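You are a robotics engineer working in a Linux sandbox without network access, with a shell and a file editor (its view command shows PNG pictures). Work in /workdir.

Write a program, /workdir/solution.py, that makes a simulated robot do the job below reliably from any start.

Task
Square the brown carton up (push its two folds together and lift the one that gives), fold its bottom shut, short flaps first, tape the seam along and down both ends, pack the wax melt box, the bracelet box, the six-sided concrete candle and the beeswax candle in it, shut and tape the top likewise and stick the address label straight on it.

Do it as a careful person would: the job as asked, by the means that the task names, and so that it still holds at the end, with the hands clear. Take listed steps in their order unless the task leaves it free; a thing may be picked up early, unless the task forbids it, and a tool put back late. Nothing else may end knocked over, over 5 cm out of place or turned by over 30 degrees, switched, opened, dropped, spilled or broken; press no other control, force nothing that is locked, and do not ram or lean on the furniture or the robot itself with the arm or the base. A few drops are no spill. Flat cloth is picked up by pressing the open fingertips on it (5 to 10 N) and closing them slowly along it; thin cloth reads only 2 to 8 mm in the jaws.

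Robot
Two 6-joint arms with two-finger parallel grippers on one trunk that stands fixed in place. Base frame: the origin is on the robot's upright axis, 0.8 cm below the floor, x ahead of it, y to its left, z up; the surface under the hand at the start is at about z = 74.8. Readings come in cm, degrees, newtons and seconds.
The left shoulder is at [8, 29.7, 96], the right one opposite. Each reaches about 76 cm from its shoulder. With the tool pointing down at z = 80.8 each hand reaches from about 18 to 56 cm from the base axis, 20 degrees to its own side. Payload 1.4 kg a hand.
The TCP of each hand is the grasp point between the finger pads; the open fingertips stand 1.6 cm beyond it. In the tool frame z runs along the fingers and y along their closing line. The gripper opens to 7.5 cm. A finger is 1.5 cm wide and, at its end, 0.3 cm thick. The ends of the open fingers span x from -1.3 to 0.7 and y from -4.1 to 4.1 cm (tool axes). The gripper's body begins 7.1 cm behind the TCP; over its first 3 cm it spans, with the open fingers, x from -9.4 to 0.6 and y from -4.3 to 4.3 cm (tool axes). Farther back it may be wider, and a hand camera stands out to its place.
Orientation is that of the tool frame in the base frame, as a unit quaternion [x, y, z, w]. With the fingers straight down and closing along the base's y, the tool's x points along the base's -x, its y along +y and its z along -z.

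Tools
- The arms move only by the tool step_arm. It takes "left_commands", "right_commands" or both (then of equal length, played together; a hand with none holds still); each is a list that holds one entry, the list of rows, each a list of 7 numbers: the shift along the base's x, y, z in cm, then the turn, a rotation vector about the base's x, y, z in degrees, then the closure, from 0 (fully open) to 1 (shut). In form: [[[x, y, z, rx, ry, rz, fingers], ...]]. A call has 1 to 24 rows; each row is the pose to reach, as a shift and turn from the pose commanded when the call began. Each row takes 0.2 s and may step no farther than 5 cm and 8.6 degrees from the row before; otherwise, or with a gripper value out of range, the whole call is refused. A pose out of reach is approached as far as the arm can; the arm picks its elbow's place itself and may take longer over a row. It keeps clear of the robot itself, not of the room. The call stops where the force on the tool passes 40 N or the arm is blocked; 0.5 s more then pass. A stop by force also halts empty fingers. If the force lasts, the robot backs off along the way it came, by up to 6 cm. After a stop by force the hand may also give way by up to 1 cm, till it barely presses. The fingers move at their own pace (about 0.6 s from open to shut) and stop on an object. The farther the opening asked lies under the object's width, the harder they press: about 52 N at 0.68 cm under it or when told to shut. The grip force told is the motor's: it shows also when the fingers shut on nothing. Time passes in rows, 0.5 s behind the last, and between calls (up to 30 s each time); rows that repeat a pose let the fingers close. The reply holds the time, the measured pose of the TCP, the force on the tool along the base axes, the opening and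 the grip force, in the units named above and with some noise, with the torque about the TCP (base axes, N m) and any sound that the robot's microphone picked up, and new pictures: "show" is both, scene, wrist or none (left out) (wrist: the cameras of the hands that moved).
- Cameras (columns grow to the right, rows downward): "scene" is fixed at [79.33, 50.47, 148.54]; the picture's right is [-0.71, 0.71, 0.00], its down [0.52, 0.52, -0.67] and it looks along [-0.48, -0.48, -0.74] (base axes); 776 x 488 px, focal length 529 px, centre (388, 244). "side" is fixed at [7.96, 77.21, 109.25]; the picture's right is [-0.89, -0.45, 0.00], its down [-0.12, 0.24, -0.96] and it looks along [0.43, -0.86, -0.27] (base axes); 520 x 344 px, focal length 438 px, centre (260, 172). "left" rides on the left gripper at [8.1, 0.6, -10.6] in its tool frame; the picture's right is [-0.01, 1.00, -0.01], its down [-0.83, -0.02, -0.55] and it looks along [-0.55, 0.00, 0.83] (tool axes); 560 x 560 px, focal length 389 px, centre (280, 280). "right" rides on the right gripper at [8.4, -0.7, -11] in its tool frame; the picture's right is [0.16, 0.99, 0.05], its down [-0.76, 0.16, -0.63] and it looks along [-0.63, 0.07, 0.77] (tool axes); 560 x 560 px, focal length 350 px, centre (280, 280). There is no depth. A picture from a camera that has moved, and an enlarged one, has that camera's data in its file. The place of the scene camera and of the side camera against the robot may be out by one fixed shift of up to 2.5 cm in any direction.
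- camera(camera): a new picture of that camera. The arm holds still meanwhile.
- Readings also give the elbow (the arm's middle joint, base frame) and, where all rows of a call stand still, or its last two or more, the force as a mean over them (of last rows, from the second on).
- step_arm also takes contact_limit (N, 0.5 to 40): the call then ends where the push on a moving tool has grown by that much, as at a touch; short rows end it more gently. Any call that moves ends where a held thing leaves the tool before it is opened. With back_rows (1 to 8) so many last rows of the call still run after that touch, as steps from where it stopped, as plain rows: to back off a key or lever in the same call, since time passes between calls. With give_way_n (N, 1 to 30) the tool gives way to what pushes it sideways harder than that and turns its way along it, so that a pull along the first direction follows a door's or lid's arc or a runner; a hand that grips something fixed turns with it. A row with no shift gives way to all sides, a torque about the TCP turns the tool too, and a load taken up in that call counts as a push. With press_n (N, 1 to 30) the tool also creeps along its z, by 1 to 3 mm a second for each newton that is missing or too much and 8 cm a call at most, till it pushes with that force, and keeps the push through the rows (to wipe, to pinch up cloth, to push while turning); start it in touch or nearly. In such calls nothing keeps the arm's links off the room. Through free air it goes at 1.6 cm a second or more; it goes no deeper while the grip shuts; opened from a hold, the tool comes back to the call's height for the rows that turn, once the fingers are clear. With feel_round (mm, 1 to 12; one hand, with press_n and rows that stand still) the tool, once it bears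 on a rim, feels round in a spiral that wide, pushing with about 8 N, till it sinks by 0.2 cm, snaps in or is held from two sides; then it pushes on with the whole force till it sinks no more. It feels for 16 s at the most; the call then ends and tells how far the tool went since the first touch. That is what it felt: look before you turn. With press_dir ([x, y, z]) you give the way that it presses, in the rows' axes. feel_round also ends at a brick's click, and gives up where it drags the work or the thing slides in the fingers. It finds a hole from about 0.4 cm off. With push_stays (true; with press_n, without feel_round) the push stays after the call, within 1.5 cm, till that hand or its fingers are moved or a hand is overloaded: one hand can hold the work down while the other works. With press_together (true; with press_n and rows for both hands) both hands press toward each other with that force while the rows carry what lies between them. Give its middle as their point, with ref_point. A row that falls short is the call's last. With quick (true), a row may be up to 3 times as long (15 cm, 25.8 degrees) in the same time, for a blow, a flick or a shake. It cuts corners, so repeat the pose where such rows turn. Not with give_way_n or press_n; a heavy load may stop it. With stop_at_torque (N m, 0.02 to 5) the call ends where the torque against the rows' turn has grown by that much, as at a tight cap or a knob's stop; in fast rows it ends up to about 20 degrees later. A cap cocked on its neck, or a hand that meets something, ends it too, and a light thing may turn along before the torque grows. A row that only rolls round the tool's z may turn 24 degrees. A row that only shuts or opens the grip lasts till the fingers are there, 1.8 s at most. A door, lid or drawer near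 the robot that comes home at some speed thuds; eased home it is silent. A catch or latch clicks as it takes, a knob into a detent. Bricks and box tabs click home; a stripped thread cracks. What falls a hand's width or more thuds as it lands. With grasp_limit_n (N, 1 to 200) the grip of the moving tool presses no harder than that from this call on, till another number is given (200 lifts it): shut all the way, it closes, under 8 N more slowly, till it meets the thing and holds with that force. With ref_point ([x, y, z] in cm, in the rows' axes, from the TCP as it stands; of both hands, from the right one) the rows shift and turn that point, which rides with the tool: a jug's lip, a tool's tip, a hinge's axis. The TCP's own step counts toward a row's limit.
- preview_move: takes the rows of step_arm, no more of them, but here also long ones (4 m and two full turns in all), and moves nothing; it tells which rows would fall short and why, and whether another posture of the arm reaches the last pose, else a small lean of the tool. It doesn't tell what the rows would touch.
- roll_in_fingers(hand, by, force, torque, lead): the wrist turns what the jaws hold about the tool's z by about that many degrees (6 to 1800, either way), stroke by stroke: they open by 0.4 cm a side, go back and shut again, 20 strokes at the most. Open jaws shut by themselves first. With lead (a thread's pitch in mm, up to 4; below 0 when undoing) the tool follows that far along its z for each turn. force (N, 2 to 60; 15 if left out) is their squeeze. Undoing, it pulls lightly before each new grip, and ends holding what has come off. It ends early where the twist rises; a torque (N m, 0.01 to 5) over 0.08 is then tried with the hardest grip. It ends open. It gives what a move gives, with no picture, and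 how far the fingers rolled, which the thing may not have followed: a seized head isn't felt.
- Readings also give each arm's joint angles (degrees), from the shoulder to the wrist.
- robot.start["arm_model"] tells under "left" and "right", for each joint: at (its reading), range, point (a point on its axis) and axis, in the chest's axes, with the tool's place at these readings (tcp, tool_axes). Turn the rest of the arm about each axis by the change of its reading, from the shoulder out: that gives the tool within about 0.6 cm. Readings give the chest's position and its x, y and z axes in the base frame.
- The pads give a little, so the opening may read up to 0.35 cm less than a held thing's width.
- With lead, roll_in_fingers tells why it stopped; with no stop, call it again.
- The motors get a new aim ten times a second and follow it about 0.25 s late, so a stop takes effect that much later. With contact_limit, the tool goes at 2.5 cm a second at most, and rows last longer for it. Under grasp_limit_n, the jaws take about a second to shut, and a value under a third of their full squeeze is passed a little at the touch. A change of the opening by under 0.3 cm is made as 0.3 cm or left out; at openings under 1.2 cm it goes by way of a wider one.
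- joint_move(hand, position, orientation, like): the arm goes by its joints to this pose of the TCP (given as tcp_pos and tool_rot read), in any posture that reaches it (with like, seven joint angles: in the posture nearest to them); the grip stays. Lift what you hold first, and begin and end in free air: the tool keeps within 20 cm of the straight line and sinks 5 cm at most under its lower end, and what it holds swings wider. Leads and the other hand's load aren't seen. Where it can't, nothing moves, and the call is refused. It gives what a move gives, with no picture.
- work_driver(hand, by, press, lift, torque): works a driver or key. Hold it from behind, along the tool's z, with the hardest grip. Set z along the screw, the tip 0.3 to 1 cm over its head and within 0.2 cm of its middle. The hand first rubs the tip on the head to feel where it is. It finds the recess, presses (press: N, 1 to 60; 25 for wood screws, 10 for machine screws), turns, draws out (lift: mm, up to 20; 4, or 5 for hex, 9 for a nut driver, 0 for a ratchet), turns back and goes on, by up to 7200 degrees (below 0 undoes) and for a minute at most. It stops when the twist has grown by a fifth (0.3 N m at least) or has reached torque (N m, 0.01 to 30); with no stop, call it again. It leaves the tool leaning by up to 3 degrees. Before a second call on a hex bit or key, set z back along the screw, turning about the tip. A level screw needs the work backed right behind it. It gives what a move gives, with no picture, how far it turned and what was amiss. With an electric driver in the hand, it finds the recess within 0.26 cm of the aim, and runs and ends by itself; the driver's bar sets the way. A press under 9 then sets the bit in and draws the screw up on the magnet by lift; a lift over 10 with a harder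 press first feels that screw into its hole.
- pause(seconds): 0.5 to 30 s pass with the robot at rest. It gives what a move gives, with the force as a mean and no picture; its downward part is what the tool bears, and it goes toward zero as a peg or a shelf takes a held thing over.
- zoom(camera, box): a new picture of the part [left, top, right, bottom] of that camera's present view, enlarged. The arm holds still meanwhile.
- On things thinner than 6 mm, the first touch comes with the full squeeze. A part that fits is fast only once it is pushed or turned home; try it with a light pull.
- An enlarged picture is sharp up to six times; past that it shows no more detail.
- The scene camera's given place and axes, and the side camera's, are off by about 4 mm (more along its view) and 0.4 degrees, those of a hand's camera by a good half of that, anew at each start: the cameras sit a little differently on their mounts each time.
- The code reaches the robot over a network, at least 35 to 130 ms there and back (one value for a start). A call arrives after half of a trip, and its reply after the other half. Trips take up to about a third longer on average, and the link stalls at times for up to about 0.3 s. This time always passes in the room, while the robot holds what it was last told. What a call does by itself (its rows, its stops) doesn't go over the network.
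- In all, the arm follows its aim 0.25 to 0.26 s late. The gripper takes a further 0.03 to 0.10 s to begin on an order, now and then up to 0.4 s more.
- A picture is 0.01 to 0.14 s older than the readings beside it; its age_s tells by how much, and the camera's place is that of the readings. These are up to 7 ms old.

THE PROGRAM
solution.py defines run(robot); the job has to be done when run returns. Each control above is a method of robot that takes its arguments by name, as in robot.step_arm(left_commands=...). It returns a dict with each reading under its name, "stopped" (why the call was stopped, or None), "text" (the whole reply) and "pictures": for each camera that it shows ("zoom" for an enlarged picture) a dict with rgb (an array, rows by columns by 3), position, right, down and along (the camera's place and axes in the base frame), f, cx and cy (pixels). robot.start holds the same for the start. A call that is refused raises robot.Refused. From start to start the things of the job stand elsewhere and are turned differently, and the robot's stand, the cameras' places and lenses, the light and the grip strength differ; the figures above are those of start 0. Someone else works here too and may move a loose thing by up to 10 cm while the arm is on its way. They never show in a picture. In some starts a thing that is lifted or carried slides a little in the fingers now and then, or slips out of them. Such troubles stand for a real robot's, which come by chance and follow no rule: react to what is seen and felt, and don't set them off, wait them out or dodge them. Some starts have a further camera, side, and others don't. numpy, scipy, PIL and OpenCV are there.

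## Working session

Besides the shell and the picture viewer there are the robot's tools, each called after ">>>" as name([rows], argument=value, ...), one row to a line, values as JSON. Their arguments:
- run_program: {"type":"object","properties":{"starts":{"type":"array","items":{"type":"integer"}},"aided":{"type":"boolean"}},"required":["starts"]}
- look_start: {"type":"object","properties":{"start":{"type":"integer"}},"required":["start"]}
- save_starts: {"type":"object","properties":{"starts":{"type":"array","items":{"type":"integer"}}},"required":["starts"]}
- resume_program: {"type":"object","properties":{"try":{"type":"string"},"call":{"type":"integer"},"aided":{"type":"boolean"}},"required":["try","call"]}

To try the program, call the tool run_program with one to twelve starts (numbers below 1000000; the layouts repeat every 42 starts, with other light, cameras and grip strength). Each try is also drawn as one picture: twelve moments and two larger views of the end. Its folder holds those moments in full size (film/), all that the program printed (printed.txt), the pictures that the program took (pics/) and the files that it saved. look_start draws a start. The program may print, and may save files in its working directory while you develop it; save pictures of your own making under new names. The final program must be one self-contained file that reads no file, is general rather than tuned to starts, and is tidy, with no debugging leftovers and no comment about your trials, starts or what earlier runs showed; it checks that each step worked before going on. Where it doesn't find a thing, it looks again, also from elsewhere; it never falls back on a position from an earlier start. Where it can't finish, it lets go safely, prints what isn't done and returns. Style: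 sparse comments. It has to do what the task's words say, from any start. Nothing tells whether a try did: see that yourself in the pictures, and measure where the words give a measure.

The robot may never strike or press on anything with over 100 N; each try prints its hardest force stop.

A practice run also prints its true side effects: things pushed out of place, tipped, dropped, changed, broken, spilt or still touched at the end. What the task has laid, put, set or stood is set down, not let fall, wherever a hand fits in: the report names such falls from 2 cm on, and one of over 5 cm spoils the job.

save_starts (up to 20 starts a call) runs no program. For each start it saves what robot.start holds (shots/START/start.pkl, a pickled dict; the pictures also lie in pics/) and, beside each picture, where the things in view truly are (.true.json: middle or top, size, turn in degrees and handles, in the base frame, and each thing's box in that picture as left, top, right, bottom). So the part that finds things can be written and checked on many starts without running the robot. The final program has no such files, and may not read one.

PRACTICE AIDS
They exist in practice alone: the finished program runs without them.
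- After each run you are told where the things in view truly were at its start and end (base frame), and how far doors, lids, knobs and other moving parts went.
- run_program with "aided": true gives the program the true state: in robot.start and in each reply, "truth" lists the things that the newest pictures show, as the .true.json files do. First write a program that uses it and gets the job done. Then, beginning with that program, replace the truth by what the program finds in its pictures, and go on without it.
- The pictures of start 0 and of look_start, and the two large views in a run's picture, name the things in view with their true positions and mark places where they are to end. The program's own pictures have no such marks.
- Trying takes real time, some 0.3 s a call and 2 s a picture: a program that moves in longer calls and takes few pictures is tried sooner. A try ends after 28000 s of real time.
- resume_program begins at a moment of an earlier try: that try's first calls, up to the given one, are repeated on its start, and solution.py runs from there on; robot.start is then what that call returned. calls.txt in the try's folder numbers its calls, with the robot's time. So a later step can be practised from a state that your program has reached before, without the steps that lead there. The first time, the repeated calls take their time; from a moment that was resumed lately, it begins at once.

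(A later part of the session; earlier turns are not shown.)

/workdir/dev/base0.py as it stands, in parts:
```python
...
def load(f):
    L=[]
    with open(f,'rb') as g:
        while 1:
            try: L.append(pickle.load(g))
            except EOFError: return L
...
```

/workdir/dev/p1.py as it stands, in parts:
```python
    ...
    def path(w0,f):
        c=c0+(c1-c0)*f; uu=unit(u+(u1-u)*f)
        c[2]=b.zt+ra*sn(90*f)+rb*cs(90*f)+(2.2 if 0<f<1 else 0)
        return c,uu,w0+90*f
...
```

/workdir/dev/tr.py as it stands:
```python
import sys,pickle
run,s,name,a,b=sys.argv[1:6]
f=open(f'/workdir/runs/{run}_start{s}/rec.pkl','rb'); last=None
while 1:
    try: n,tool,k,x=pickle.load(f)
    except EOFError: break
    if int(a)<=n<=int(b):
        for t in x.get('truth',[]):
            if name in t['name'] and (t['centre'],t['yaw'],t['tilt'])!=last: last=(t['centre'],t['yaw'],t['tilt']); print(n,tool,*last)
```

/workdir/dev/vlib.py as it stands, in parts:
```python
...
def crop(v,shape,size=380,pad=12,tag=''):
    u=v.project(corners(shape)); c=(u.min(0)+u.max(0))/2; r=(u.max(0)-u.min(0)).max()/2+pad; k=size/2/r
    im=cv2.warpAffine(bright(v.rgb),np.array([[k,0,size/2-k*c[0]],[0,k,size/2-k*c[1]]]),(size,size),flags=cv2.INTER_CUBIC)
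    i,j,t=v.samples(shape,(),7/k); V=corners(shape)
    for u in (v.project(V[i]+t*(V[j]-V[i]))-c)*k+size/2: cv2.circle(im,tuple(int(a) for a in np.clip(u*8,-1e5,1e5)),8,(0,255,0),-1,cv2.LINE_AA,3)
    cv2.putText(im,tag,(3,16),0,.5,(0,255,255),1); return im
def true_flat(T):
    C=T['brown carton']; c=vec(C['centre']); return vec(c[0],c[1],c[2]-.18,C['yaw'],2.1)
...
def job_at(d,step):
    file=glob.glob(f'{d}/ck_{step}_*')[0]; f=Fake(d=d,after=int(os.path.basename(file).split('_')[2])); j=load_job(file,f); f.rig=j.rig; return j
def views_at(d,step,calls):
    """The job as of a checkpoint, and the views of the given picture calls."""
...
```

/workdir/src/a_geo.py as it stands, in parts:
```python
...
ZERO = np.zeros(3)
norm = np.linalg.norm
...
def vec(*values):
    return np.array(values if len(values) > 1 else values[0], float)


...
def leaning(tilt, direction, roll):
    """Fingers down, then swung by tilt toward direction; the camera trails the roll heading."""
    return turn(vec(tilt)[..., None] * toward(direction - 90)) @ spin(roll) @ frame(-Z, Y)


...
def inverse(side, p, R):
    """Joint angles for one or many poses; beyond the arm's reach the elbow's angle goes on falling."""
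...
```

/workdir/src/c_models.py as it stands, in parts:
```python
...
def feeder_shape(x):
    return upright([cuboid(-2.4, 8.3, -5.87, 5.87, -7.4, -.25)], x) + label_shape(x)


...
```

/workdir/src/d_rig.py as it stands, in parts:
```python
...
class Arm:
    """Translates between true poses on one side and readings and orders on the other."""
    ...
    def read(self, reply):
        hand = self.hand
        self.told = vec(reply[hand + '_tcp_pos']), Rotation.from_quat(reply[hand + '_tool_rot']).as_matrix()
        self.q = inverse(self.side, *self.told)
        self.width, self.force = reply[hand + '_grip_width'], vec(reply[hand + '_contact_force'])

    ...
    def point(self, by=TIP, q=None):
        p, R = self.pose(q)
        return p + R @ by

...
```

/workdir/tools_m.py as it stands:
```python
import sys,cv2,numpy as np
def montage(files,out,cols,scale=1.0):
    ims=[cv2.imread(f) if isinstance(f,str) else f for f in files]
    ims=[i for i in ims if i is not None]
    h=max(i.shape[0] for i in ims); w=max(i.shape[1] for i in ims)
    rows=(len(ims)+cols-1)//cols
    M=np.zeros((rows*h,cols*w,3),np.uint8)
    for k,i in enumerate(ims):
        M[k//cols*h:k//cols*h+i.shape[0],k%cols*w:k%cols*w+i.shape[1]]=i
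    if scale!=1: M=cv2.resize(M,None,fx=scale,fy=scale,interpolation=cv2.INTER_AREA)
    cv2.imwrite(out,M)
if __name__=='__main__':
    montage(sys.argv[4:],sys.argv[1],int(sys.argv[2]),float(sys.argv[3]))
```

```bash
cd /workdir && python3 dev/tr.py 082 27 'feeder' 0 700; grep -n "label 0" runs/082_start27/log.txt | cut -c1-140; cat > /tmp/v8.py <<'E'
exec(open('/workdir/dev/vlib.py').read())
d='/workdir/runs/082_start27'
j,V=views_at(d,15,[608,609])
x=vec(41.92,-47.2,82.03,-6.59)
cv2.imwrite('/tmp/o.png',np.hstack([crop(v,feeder_shape(x),500,30) for v in V]))
E
python3 /tmp/v8.py
```

```text
1 step_arm [47.2, -47.5, 77.7] -96.0 0
682 step_arm [45.7, -48.0, 77.9] -96.0 2
683 step_arm [43.3, -48.5, 77.7] -95.0 0
25:41 64s label 0.72 [ 42.11 -46.84  82.07  -6.41] ERR[-2.5  0.4  0.6] -0
603:609 1197s see label 0.68 [ 41.92 -47.2   82.03  -6.59] ERR[-2.7  0.   0.5] -1
604:609 1197s label 0.044196926840467506 30.0 12.0 1.0 2.8 [10.  9.  9. 26. 19. 27.] [4.   3.17 4.   0.93 3.52 4.  ]
634:643 1267s see label 0.69 [ 42.34 -46.93  81.92  -6.6 ] ERR[-2.3  0.3  0.4] -1
635:643 1267s label 0.04399215527344161 30.0 12.0 1.0 2.8 [10.  9.  9. 25. 19. 27.] [4.   2.9  3.82 0.93 3.52 4.  ]
665:677 1336s see label 0.59 [ 42.59 -46.91  81.88  -6.21] ERR[-2.   0.3  0.4] -0
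666:677 1336s label 0.01892610895320207 20.0 12.0 1.0 2.8 [10. 11. 10. 20.  9. 21.] [4.   1.91 4.   0.95 3.55 4.  ]
```

View /tmp/o.png

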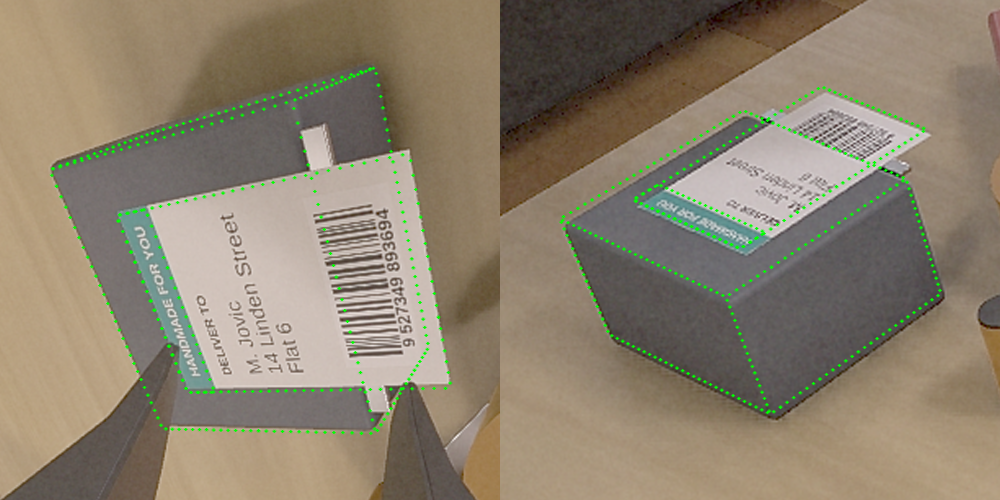

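```bash
cd /workdir && grep "calibrated\|tape gun\|table\|see carton\|see wax" runs/082_start27/log.txt | cut -c1-170 | head -24; cat > /tmp/v8.py <<'E'
exec(open('/workdir/dev/vlib.py').read())
for s in (27,28):
    j=job_at(f'/workdir/runs/082_start{s}',15)
    print(j.left.error.round(1),'\n',j.right.error.round(1),j.rig.scene_error.round(1),j.rig.scene_picture['position'])
E
python3 /tmp/v8.py; grep -h "see label" runs/08[012]*/log.txt | awk '{print $(NF-3),$(NF-2),$(NF-1),$NF}' | tr '\n' ';'
```

```text
41 64s calibrated [ 35.99   5.44  74.6  -98.03   2.1 ] 12 6.095139584351423 [1.1 1.9 1.2 1.5 1.9 1.6 1.1 2.5 2.3 2.6 1.4 0.8]
41 64s calibrated [ 35.83   5.42  74.49 -98.11   2.1 ] 13 6.247978367415815 [1.1 2.  1.3 1.3 2.  1.7 0.9 1.8 2.7 3.1 1.8 1.8 0.9]
41 64s table 0.7814236595111979 [17.99 -4.22 74.49 -6.43]
41 64s tape gun 0.72 [ 36.17 -31.69  77.39   8.88   0.     0.     1.  ] ERR[-2.4  0.3  0.5] -0
72 121s see wax melt box 0.76 [54.85 -0.18 74.49 12.62  0.    0.    1.01] ERR[-2.4  0.3  0.5] -0 k0.99
74 124s see wax melt box 0.8 [54.94 -0.23 74.49 12.58  0.    0.    1.01] ERR[-2.3  0.3  0.5] -0 k0.99
74 124s see wax melt box 0.79 [54.93 -0.24 74.49 12.54  0.    0.    1.01] ERR[-2.3  0.3  0.5] -0 k0.99
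86 143s see tape gun 0.68 [ 35.83 -31.58  77.39   8.77   0.     0.     1.  ] ERR[-2.8  0.4  0.5] -0
86 143s shift tape gun [ 30.   -38.    77.39  45.  ] flaw 0.0 price 0.5 [10. 16. 11. 16.] 10.0 0.0
88 146s see tape gun 0.65 [ 35.88 -31.74  77.39   8.79   0.     0.     1.  ] ERR[-2.7  0.3  0.5] -0
88 146s see tape gun 0.67 [ 35.81 -31.68  77.39   8.79   0.     0.     1.  ] ERR[-2.8  0.3  0.5] -0
94 156s inhand tape gun 0.59 [ 0.3 -0.  -0.2 -0.1  1.5 -1. ] ERR[-3.  -0.   0.6] -44
101 164s see carton 0.58 [ 35.86   5.37  74.49 -97.79   2.1 ] ERR[-2.4  0.3  0.5] 0
113 186s see carton 0.6 [ 41.38   9.29  74.49 -96.19   2.1 ] ERR[-2.4  0.2  0.5] -0
125 207s see carton 0.62 [ 42.03  10.12  74.49 -93.86   2.1 ] ERR[-2.5  0.3  0.5] 0
143 235s see carton 0.6 [ 42.12   9.69  74.49 -94.8    3.32] ERR[-2.6  0.4  0.5] 0
284 567s see tape gun 0.67 [ 31.08 -37.98  77.39  45.18   0.     0.     1.  ] ERR[-2.1  0.1  0.5] -1
286 572s see tape gun 0.68 [ 30.51 -38.36  77.39  45.03   0.     0.     1.  ] ERR[-2.7 -0.3  0.5] -1
286 572s see tape gun 0.69 [ 30.86 -38.22  77.39  44.94   0.     0.     1.  ] ERR[-2.3 -0.1  0.5] -1
293 585s inhand tape gun 0.35 [ 0.3 -0.  -0.5 -0.5  1.2 -0.4] ERR[-0.1  0.7  0.1] -32
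330 655s inhand tape gun 0.2 [-0.3 -0.1 -0.2 -0.2 12.8  0.4] ERR[-2.3  0.3 -2.4] -45
394 788s see wax melt box 0.78 [57.63 32.2  74.49 75.06  0.    0.    1.01] ERR[-2.4  0.4  0.5] 0 k0.99
396 793s see wax melt box 0.74 [57.94 32.1  74.49 75.07  0.    0.    1.01] ERR[-2.1  0.3  0.5] 0 k0.99
396 793s see wax melt box 0.77 [57.86 32.12 74.49 75.01  0.    0.    1.01] ERR[-2.1  0.3  0.5] 0 k0.99
[ 0.3  0.   0.3  1.9  0.3 -2.5 -1.2  0.3  0.3 -0.1 -0.1 -0.1  0.2 -0.2 -0.3  0.1 -0.   0.1] 
 [-0.3  0.1  0.2  9.8 -2.3 -2.1  1.4 -0.2 -0.3 -0.   0.5 -0.1  0.1  0.   0.4  0.1  0.  -0. ] [-0.6 -0.7  0.2 -0.2 -0.1 -0.1] [105.93  36.27 146.62]
[-0.5  0.5  0.7  1.9 -0.6 -0.4  0.6 -0.1 -0.   0.1 -0.2  0.2  0.4  0.  -0.   0.1  0.2  0. ] 
 [ 0.   0.5 -0.1  0.5 -1.2 -0.7 -0.  -0.2  0.2 -0.3  0.1  0.   0.1 -0.1 -0.4  0.2  0.1  0. ] [-2.3  1.4 -0.6  0.1  0.3  0.1] [ 22.17 -65.75 160.13]
ERR[-0.7 -0.2 0.2] 0;ERR[-1.4 -0.1 0.4] -0;ERR[-0.2 0.2 -0.1] -0;0.5 -0.2 0.1] -0;0.7 -0.3 -0.1] -1;ERR[-0.4 -0.2 0.2] -0;-0.6 -0. ] 1;ERR[-0.3 0.1 0.4] 1;-0.3 -0. ] 0;-0.2 -0. ] -1;ERR[-0.8 -0.2 0.3] -0;ERR[-0.3 0.1 0.4] -1;ERR[-0.8 0.2 0.1] -0;ERR[-0.1 -0.1 0.1] -0;ERR[0.6 0.2 0.2] 0;ERR[-1.2 -0.4 0.2] 0;-0.2 0. ] -0;ERR[-2.7 0. 0.5] -1;ERR[-2.3 0.3 0.4] -1;ERR[-2. 0.3 0.4] -0;0.3 -0. ] -0;ERR[-0.1 0.3 0.3] -0;0.3 -0. ] 1;0.2 0.5 -0.1] 1;ERR[-0.3 -0. -0.1] 1;ERR[-0.3 0.4 0.2] 0;ERR[-0.7 -0.1 0.2] 0;
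```

```bash
cd /workdir && cat > /tmp/v9.py <<'E'
exec(open('/workdir/dev/vlib.py').read())
import re
D={}
for d in sorted(glob.glob('/workdir/runs/0[78]*_start*')):
    f=glob.glob(d+'/ck_1_*')
    if not f or not os.path.exists(d+'/start.pkl'): continue
    try: j=job_at(d,1)
    except Exception as e: continue
    T={t['name']:t for t in pickle.load(open(d+'/start.pkl','rb')).get('truth',[])}
    if 'brown carton' not in T: continue
    t=true_flat(T); off=j.carton.x[:3]-t[:3]
    if norm(off)>5: continue
    D[d.split('start')[1]]=(off,j.left.error,j.right.error,j.rig.scene_error,d)
pickle.dump(D,open('/tmp/D.pkl','wb'))
print(len(D))
for k,side in ((1,1),(2,-1)):
    E=vec([v[k] for v in D.values()]); off=vec([v[0] for v in D.values()])
    B=E[:,6:9]-off
    print('std',E.std(0).round(1)); print('max',abs(E).max(0).round(1)); print('mean',E.mean(0).round(1))
    A=np.c_[E[:,:6],E[:,9:12],np.ones(len(E))]; c=np.linalg.lstsq(A,B,rcond=None)[0]; print(c.T.round(2),B.std(0).round(2),(B-A@c).std(0).round(2))
    best=[]
    arm=Arm.__new__(Arm); arm.side=side
    for x in (25,30,35,40,45):
      for y in (0,8,16,24,30):
        for z in (80,90,99):
          for tl in (0,15):
            p=vec(x,y*side,z); q=inverse(side,p,leaning(tl,0,0)); r=[]
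            for e,o in zip(E,off): arm.error=e; r.append(arm.point(ZERO,q)-o-p)
            best.append((norm(np.std(r,0)).round(3),x,y,z,tl,np.std(r,0).round(2),np.mean(r,0).round(2)))
    for b in sorted(best,key=lambda b:b[0])[:3]: print(b)
E
python3 /tmp/v9.py
```

```text
50
std [0.3 0.3 0.3 1.9 1.4 2.2 0.5 0.2 0.2 0.2 0.2 0.1 0.2 0.1 0.3 0.1 0.1 0. ]
max [0.8 0.7 0.7 5.1 3.3 5.5 1.2 0.5 0.5 0.6 0.6 0.4 0.5 0.3 0.9 0.4 0.3 0.1]
mean [-0.2  0.2  0.2  0.4 -0.3 -0.5  0.   0.   0.   0.1 -0.1  0.1 -0.   0.   0.1 -0.  -0.  -0. ]
[[ -220.76     0.35     0.54     0.41    -0.12    -0.      -0.17     0.43  -498.61     0.09]
 [-1467.59     0.07     0.04     0.      -0.28     0.07    -0.13     0.01 -3303.97     0.08]
 [-1719.72     0.59     0.3     -0.06     0.03     0.01     0.44     0.48 -3869.43    -0.16]] [0.78 0.35 0.23] [0.11 0.09 0.13]
(np.float64(0.311), 45, 30, 99, 0, array([0.24, 0.11, 0.17]), array([ 0.11,  0.11, -0.12]))
(np.float64(0.313), 40, 30, 99, 0, array([0.24, 0.1 , 0.17]), array([ 0.09,  0.09, -0.11]))
(np.float64(0.313), 45, 30, 90, 0, array([0.24, 0.11, 0.17]), array([ 0.04,  0.12, -0.12]))
std [0.2 0.2 0.3 2.3 1.2 2.  0.5 0.2 0.2 0.2 0.2 0.1 0.2 0.1 0.3 0.1 0.1 0. ]
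max [0.5 0.8 0.7 9.8 2.8 4.4 1.4 0.6 0.5 0.8 0.5 0.2 0.4 0.4 0.5 0.5 0.3 0.1]
mean [-0.1  0.3  0.2  0.5 -0.2 -0.2  0.1 -0.   0.1 -0.2 -0.  -0.   0.   0.1  0.   0.  -0.  -0. ]
[[ 1015.91     0.23     0.62     0.38    -0.14     0.01    -0.13     0.16 -2283.19     0.09]
 [ -548.65     0.04    -0.02     0.01     0.28    -0.05    -0.25    -0.07  1233.19    -0.11]
 [  545.24     0.64     0.31    -0.08     0.08    -0.03    -0.48     0.57 -1227.51    -0.18]] [0.88 0.3  0.29] [0.12 0.07 0.16]
(np.float64(0.338), 45, 24, 90, 0, array([0.22, 0.17, 0.19]), array([ 0.1 , -0.15, -0.08]))
(np.float64(0.339), 40, 24, 90, 0, array([0.22, 0.18, 0.19]), array([ 0.09, -0.14, -0.06]))
(np.float64(0.339), 40, 30, 90, 0, array([0.26, 0.1 , 0.2 ]), array([ 0.08, -0.09, -0.04]))
```

```bash
cd /workdir; ls src dev; wc -l src/*.py
```

```text
dev:
b.sh
base0.py
e1.py
e10.py
e11.py
e12.py
e13.py
e14.py
e15.py
e16.py
e17.py
e18.py
e19.py
e2.py
e20.py
e21.py
e22.py
e3.py
e4.py
e5.py
e6.py
e7.py
e8.py
e9.py
ed.py
f.sh
flap.py
geo.py
gunhand.py
gunset.py
h.py
kin.py
l.sh
lab.py
lay.py
lg.py
m1.py
m2.py
mk.sh
ortho.py
p1.py
p2.py
p3.py
roll.py
s.sh
s2.sh
slide.py
t.sh
t1.py
t2.py
t3.py
t4.py
t5.py
t6.py
t7.py
t8.py
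tabs.py
tr.py
v.py
vlib.py
x1.py
x_fric.py

src:
a_geo.py
b_vis.py
c_models.py
d_rig.py
e_survey.py
f_goods.py
g_carton.py
h_tape.py
i_pack.py
y_run.py
   148 src/a_geo.py
   273 src/b_vis.py
   102 src/c_models.py
   325 src/d_rig.py
   253 src/e_survey.py
   235 src/f_goods.py
   468 src/g_carton.py
   195 src/h_tape.py
   239 src/i_pack.py
   102 src/y_run.py
  2340 total
```

```bash
cd /workdir; cat src/e_survey.py
```

```text
# ---------------------------------------------------------------- finding things

TABLE_LEVEL = 74.5
SURE = .5
GOODS = (('wax melt box', box_parts, (8.62, 5.27, 2.64), 180),
         ('bracelet box', box_parts, (7.61, 5.58, 3.04), 180),
         ('concrete candle', hex_parts, (5.77, 5., 4.31), 60),
         ('beeswax candle', pillar_parts, (4.21, 4.21, 7.6), 15))


class Thing:
    """A model, its parameters as last seen, how far they may be off, and the turns to try in a search."""

    held, grasp, packed, upset = None, None, None, False

    def __init__(self, name, model, x, spread, yaws):
        self.name, self.model, self.x, self.spread, self.yaws = name, model, vec(x), vec(spread), yaws

    def guesses(self, reach, views, count):
        return search(self.model, self.x, reach, self.yaws, views, self.spread[0], count)

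    def see(self, x, views):
        self.x = x

    @property
    def shape(self):
        return self.model(self.x)

    @property
    def middle(self):
        points = corners(self.shape)
        return (points.min(0) + points.max(0)) / 2


class Carton(Thing):
    def __init__(self, x):
        super().__init__('carton', lying_carton, x, (1.5, 1.5, 0, 5, 0), range(-30, 31, 6))

    def site_of(self, slot):
        return np.concatenate([self.x[:3] + slot[..., :3] @ spin(self.x[3]).T, self.x[3] + slot[..., 3:]], -1)

    def slot_of(self, site):
        return np.r_[(site[:3] - self.x[:3]) @ spin(self.x[3]), site[3:4] - self.x[3]]

    def holds(self, point):
        return bool((abs(self.slot_of(point)[:2]) < (LONG / 2, SHORT / 2)).all())


class Good(Thing):
    """One of the things to pack. Like the gun, it is gripped across its y axis; discs cover it from above."""

    side, squeeze, weight, tilt, foot = 1, 14, 0., -5, 0.
    pivots, play, slack = (0, -12, 12), (.6, .15, .6, 1, 5, 1), .3

    def __init__(self, name, parts, size, period, place):
        super().__init__(name, partial(rigid, parts(*size)), (*place, 0, 0, 0, 1),
                         (1, 1, 0, 8, 0, 0, .04), range(0, period, 15))
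        self.nominal, self.period, self.restaged = vec(size), period, False

    length = property(lambda self: self.nominal[0] * self.x[6])
    width = property(lambda self: self.nominal[1] * self.x[6])
    height = property(lambda self: self.nominal[2] * self.x[6])
    span = property(lambda self: self.length if self.x[5] else self.width)
    hold = property(lambda self: (.75 * self.height - .3) * Z)
    held_parts = property(lambda self: self.model(np.r_[np.zeros(5), self.x[5:]]))

    def guesses(self, reach, views, count):
        """A candle that has been upset may lie on its side."""
        if not self.upset or self.period == 180:
            return super().guesses(reach, views, count)
        topple = vec(0, 0, self.width / 2, 0, 0, 90, 0)
        standing = self.x - self.x[5] / 90 * topple
        return (search(self.model, standing, reach, self.yaws, views, 1, count)
                + search(self.model, standing + topple, reach, range(0, 360, 15), views, 1, 2 * count))

    def see(self, x, views):
        ways = [x, x + np.r_[self.height * attitude(x)[:, 2], 180, 0, 0, 0]] if x[5] and self.period == 60 else [x]
        self.x = max(ways, key=lambda x: evidence(self.model(x)[-1:], views, self.model(x)[:-1], .5))

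    @property
    def discs(self):
        if self.period < 180:
            return vec([(0, 0, self.length / 2)])
        return vec([(end * self.length / 4, 0, .62 * self.width) for end in (-1, 1)])


class Gun(Thing):
    side, squeeze, weight, tilt, foot = -1, 200, 4., 43, 2.9
    pivots, play, slack = (0, 6, 12), (.3, .3, .2, .5, 2, 2), .6
    held_parts = [*GUN_PARTS[:-1], SIDE_PLATE, HANDLE_END]
    period, span, height, hold = 360, 2., 5.7, vec(-5.1, -1.9, -1.2)
    discs = vec((-14, -1.9, 2), (-10, -1.9, 2.5), (-5, -1.9, 2.5), (3.7, .9, 5.4), (9, -3, 3), (13.5, -4, 2.5))

    def __init__(self, place):
        super().__init__('tape gun', partial(rigid, GUN_PARTS), (*place + self.foot * Z, 0, 0, 0, 1),
                         (1.5, 1.5, 0, 6, 0, 0, 0), range(-108, 109, 12))


class Bench:
    """What stands where, as the cameras tell it."""

    def __init__(self, robot):
        self.rig = Rig(robot, self.obstacles)
        self.left, self.right = self.rig.arms
        self.level, self.things = TABLE_LEVEL, []
        self.fixed = [cuboid(14, 120, -90, 90, 60, TABLE_LEVEL + 11), cuboid(62, 120, -50, 50, 60, TABLE_LEVEL + 30)]

    def obstacles(self, *but):
        return self.fixed + self.screens(*but)

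    def screens(self, *but):
        return [solid for thing in self.things if not thing.held and thing not in but for solid in thing.shape]

    def on_table(self, x, y):
        return vec(x, y, self.level)

    def survey(self):
        rig, views, overviews = self.rig, [], []
        for arm in rig.arms:
            rig.stand_by(rig.other(arm))
            postures = []
            for distance in (44, 38, 34, 32, 32, 32):
                views.append(rig.look(arm, self.on_table(45, 0), distance, 55, None, postures))
                postures.append(arm.q)
            for x, y in ((52, 24), (42, 48)):
                overviews.append(rig.look(arm, self.on_table(x, y * arm.side), 42, 65))
        rig.stand_by(self.right)
        views.append(rig.scene(self.on_table(47, 0), 26))
        overviews += [rig.scene(self.on_table(47, y), radius) for y, radius in ((34, 28), (-36, 28), (0, 70))]
        self.find_carton(views)
        for view in overviews:
            view.put(view.locate())
        self.find_table([views[0], views[6], *overviews[1::2], overviews[-1]])
        self.gun = Gun(self.on_table(50, -35))
        self.feeder = Thing('label', feeder_shape, (50, -42, self.level + 7.5, 0), (1.5, 1.5, .2, 6), range(-96, 97, 12))
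        self.goods = [Good(*good, self.on_table(48, 27)) for good in GOODS]
        self.find_all(self.right, [self.gun, self.feeder], (28, 28), [*overviews[2:4], overviews[5]], views)
        self.find_all(self.left, self.goods, (28, 35), [views[0], *overviews[:2], overviews[4]], views[1:])
        self.fixed, self.gun_home = furniture_shape(self.table), self.gun.x[:4].copy()

    def find_table(self, views):
        guesses = search(table_shape, (*self.on_table(26, 0), 0), vec(14, 28), range(-12, 13, 2), views, 2, 8)
        found = best_fit(table_shape, guesses, (3, 3, 0, 3), views, window=2)
        log('table', found.evidence, found.x)
        if found.evidence < .4:
            raise Failed('the table was not found')
        self.table = found.x

    def inset(self, points):
        """How far the points lie inside the free part of the table."""
        local = (points - self.table[:3]) @ spin(self.table[3])
        return np.minimum(22.5 - abs(local[..., 0] - 22.5), TABLE_WIDTH / 2 - abs(local[..., 1]))

    def find_all(self, arm, things, reach, views, further=()):
        """Searches round the things' places, takes the surest first, and looks from elsewhere for the rest."""
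        missing = list(things)
        for attempt in range(4):
            found, screens = [], self.screens(*missing)
            for thing in missing:
                for x in thing.guesses(vec(reach), views, 7):
                    best = sorted([*views, *further], key=lambda view: -len(view.support(thing.model(x))))[:5]
                    found.append((fit(thing.model, x, thing.spread, best, thing.spread[0], screens), thing))
            for result, thing in sorted(found, key=lambda item: -item[0].evidence):
                if thing in missing and result.evidence > SURE and self.plausible(thing, result, views):
                    log(thing.name, round(result.evidence, 2), result.x, miss(thing, result.x))
                    thing.see(result.x, views)
                    missing.remove(thing)
                    self.things += [thing] * (thing not in self.things)
            if not missing:
                return
            missing[0].upset = attempt > 0 or missing[0].upset
            spots = missing[0].x[:2] + vec(reach) * self.rig.random.uniform(-.6, .6, (4, 2))
            views, further = [self.rig.look(arm, self.on_table(*spot), 36) for spot in spots], views
        raise Failed(f'the {missing[0].name} was not found')

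    def plausible(self, thing, found, views):
        """Not where another thing is seen as well, nor in the carton unless it was put there."""
        middle, carton = corners(thing.model(found.x)[:1]).mean(0), self.carton
        if thing is not carton and carton.model is standing_carton and carton.holds(middle) != (thing.packed is not None):
            return False
        rivals = [other for other in self.things if other not in (thing, carton) and clearance(middle[None], 0, other.shape) < .5]
        return all(fit(other.model, other.x, other.spread, views).evidence < found.evidence - .15 for other in rivals)

    def recognise(self, thing, views, reach=0):
        """Updates the thing's place if the views show it there or within reach."""
        guesses = [thing.x, *thing.guesses(reach, views, 3)] if reach else [thing.x]
        spread = thing.spread * (np.arange(len(thing.x)) < 5)
        found = best_fit(thing.model, guesses, spread, views, screens=self.screens(thing))
        log('see', thing.name, round(found.evidence, 2), found.x, miss(thing, found.x))
        if found.evidence < SURE - .05 or not self.plausible(thing, found, views):
            return False
        thing.see(found.x, views)
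        return True

    def find(self, arm, thing, distance=28.):
        """Looks at the thing anew, since it may have been moved."""
        views = [self.rig.look(arm, thing.middle, distance), self.rig.scene(thing.middle, 24)]
        if not self.recognise(thing, views, 13):
            self.find_all(arm, [thing], (21, 21), views)
        return views[:1]

    def find_carton(self, views):
        """Finds the flat carton, which also serves as the pattern for calibrating arms and cameras."""
        def sight(view, guesses, window):
            return best_fit(lying_carton, guesses, (3, 3, 1, 5, 0), [view], window=window, slack=12)

        guess, best = vec(*self.on_table(45, 5), -90, FLAT), Fit(0, None, None)
        for view in views[::6] + views[1::3]:
            found = sight(view, search(lying_carton, guess, (21, 28), range(-88, 90, 8), [view], 2, 3), 2)
            best = max(best, found, key=lambda found: found.evidence)
            if best.evidence > .55:
                break
        x = best.x
        sightings = [sight(view, search(lying_carton, x, 7, (-6, 0, 6), [view], 1.5, 2), 1.5) for view in views]
        x = self.calibrate(x, views, sightings)
        reverse = x + vec(*SHORT * toward(x[3]), 180, 0)
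        if evidence(lying_carton(reverse), views) > evidence(lying_carton(x), views) + .02:
            x = reverse
        log('rev', evidence(lying_carton(reverse), views), evidence(lying_carton(x), views), vec([s.evidence for s in sightings]))
        x = self.calibrate(x, views, [sight(view, [x], .7) for view in views])
        self.level = x[2]
        self.carton = Carton(x)
        self.things = [self.carton]

    def calibrate(self, guess, views, sightings):
        """Sets the errors of arms and cameras under which the sightings agree, and returns what they show."""
        rig = self.rig

        def marks(x, place):
            points = upright([vec([-10, -12, 0], [-10, 12, 0], [25, 12, 0], [25, -12, 0], [7, 0, 15])], x)[0]
            return (points - place[0]) @ place[1]

        def residuals(state):
            rig.left.error, rig.right.error = state[:36].reshape(2, -1) * ARM_ERROR
            rig.scene_error = state[36:42] * SCENE_ERROR
            x[:4] = guess[:4] + 10 * state[42:]
            misses = vec([(marks(x, view.locate()) - points).ravel() for view, points in seen]) / .35
            size = dot(misses, misses)[:, None] / 40 + 1e-9
            return np.r_[state, (misses * np.sqrt(np.log1p(size) / size)).ravel()]

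        seen = [(view, marks(found.x, found.places[0])) for view, found in zip(views, sightings) if found.evidence > .35]
        if len(seen) < 8:
            raise Failed('the carton was not found')
        x = guess.copy()
        r = residuals(least_squares(residuals, np.zeros(46), ftol=1e-3).x)
        log('calibrated', x, len(seen), norm(r[:42]), norm(r[46:].reshape(-1, 15), axis=1).round(1))
        if norm(r[:42]) > 8:
            raise Failed('the views of the carton do not agree')
        for view in views:
            view.put(view.locate())
        return x
```

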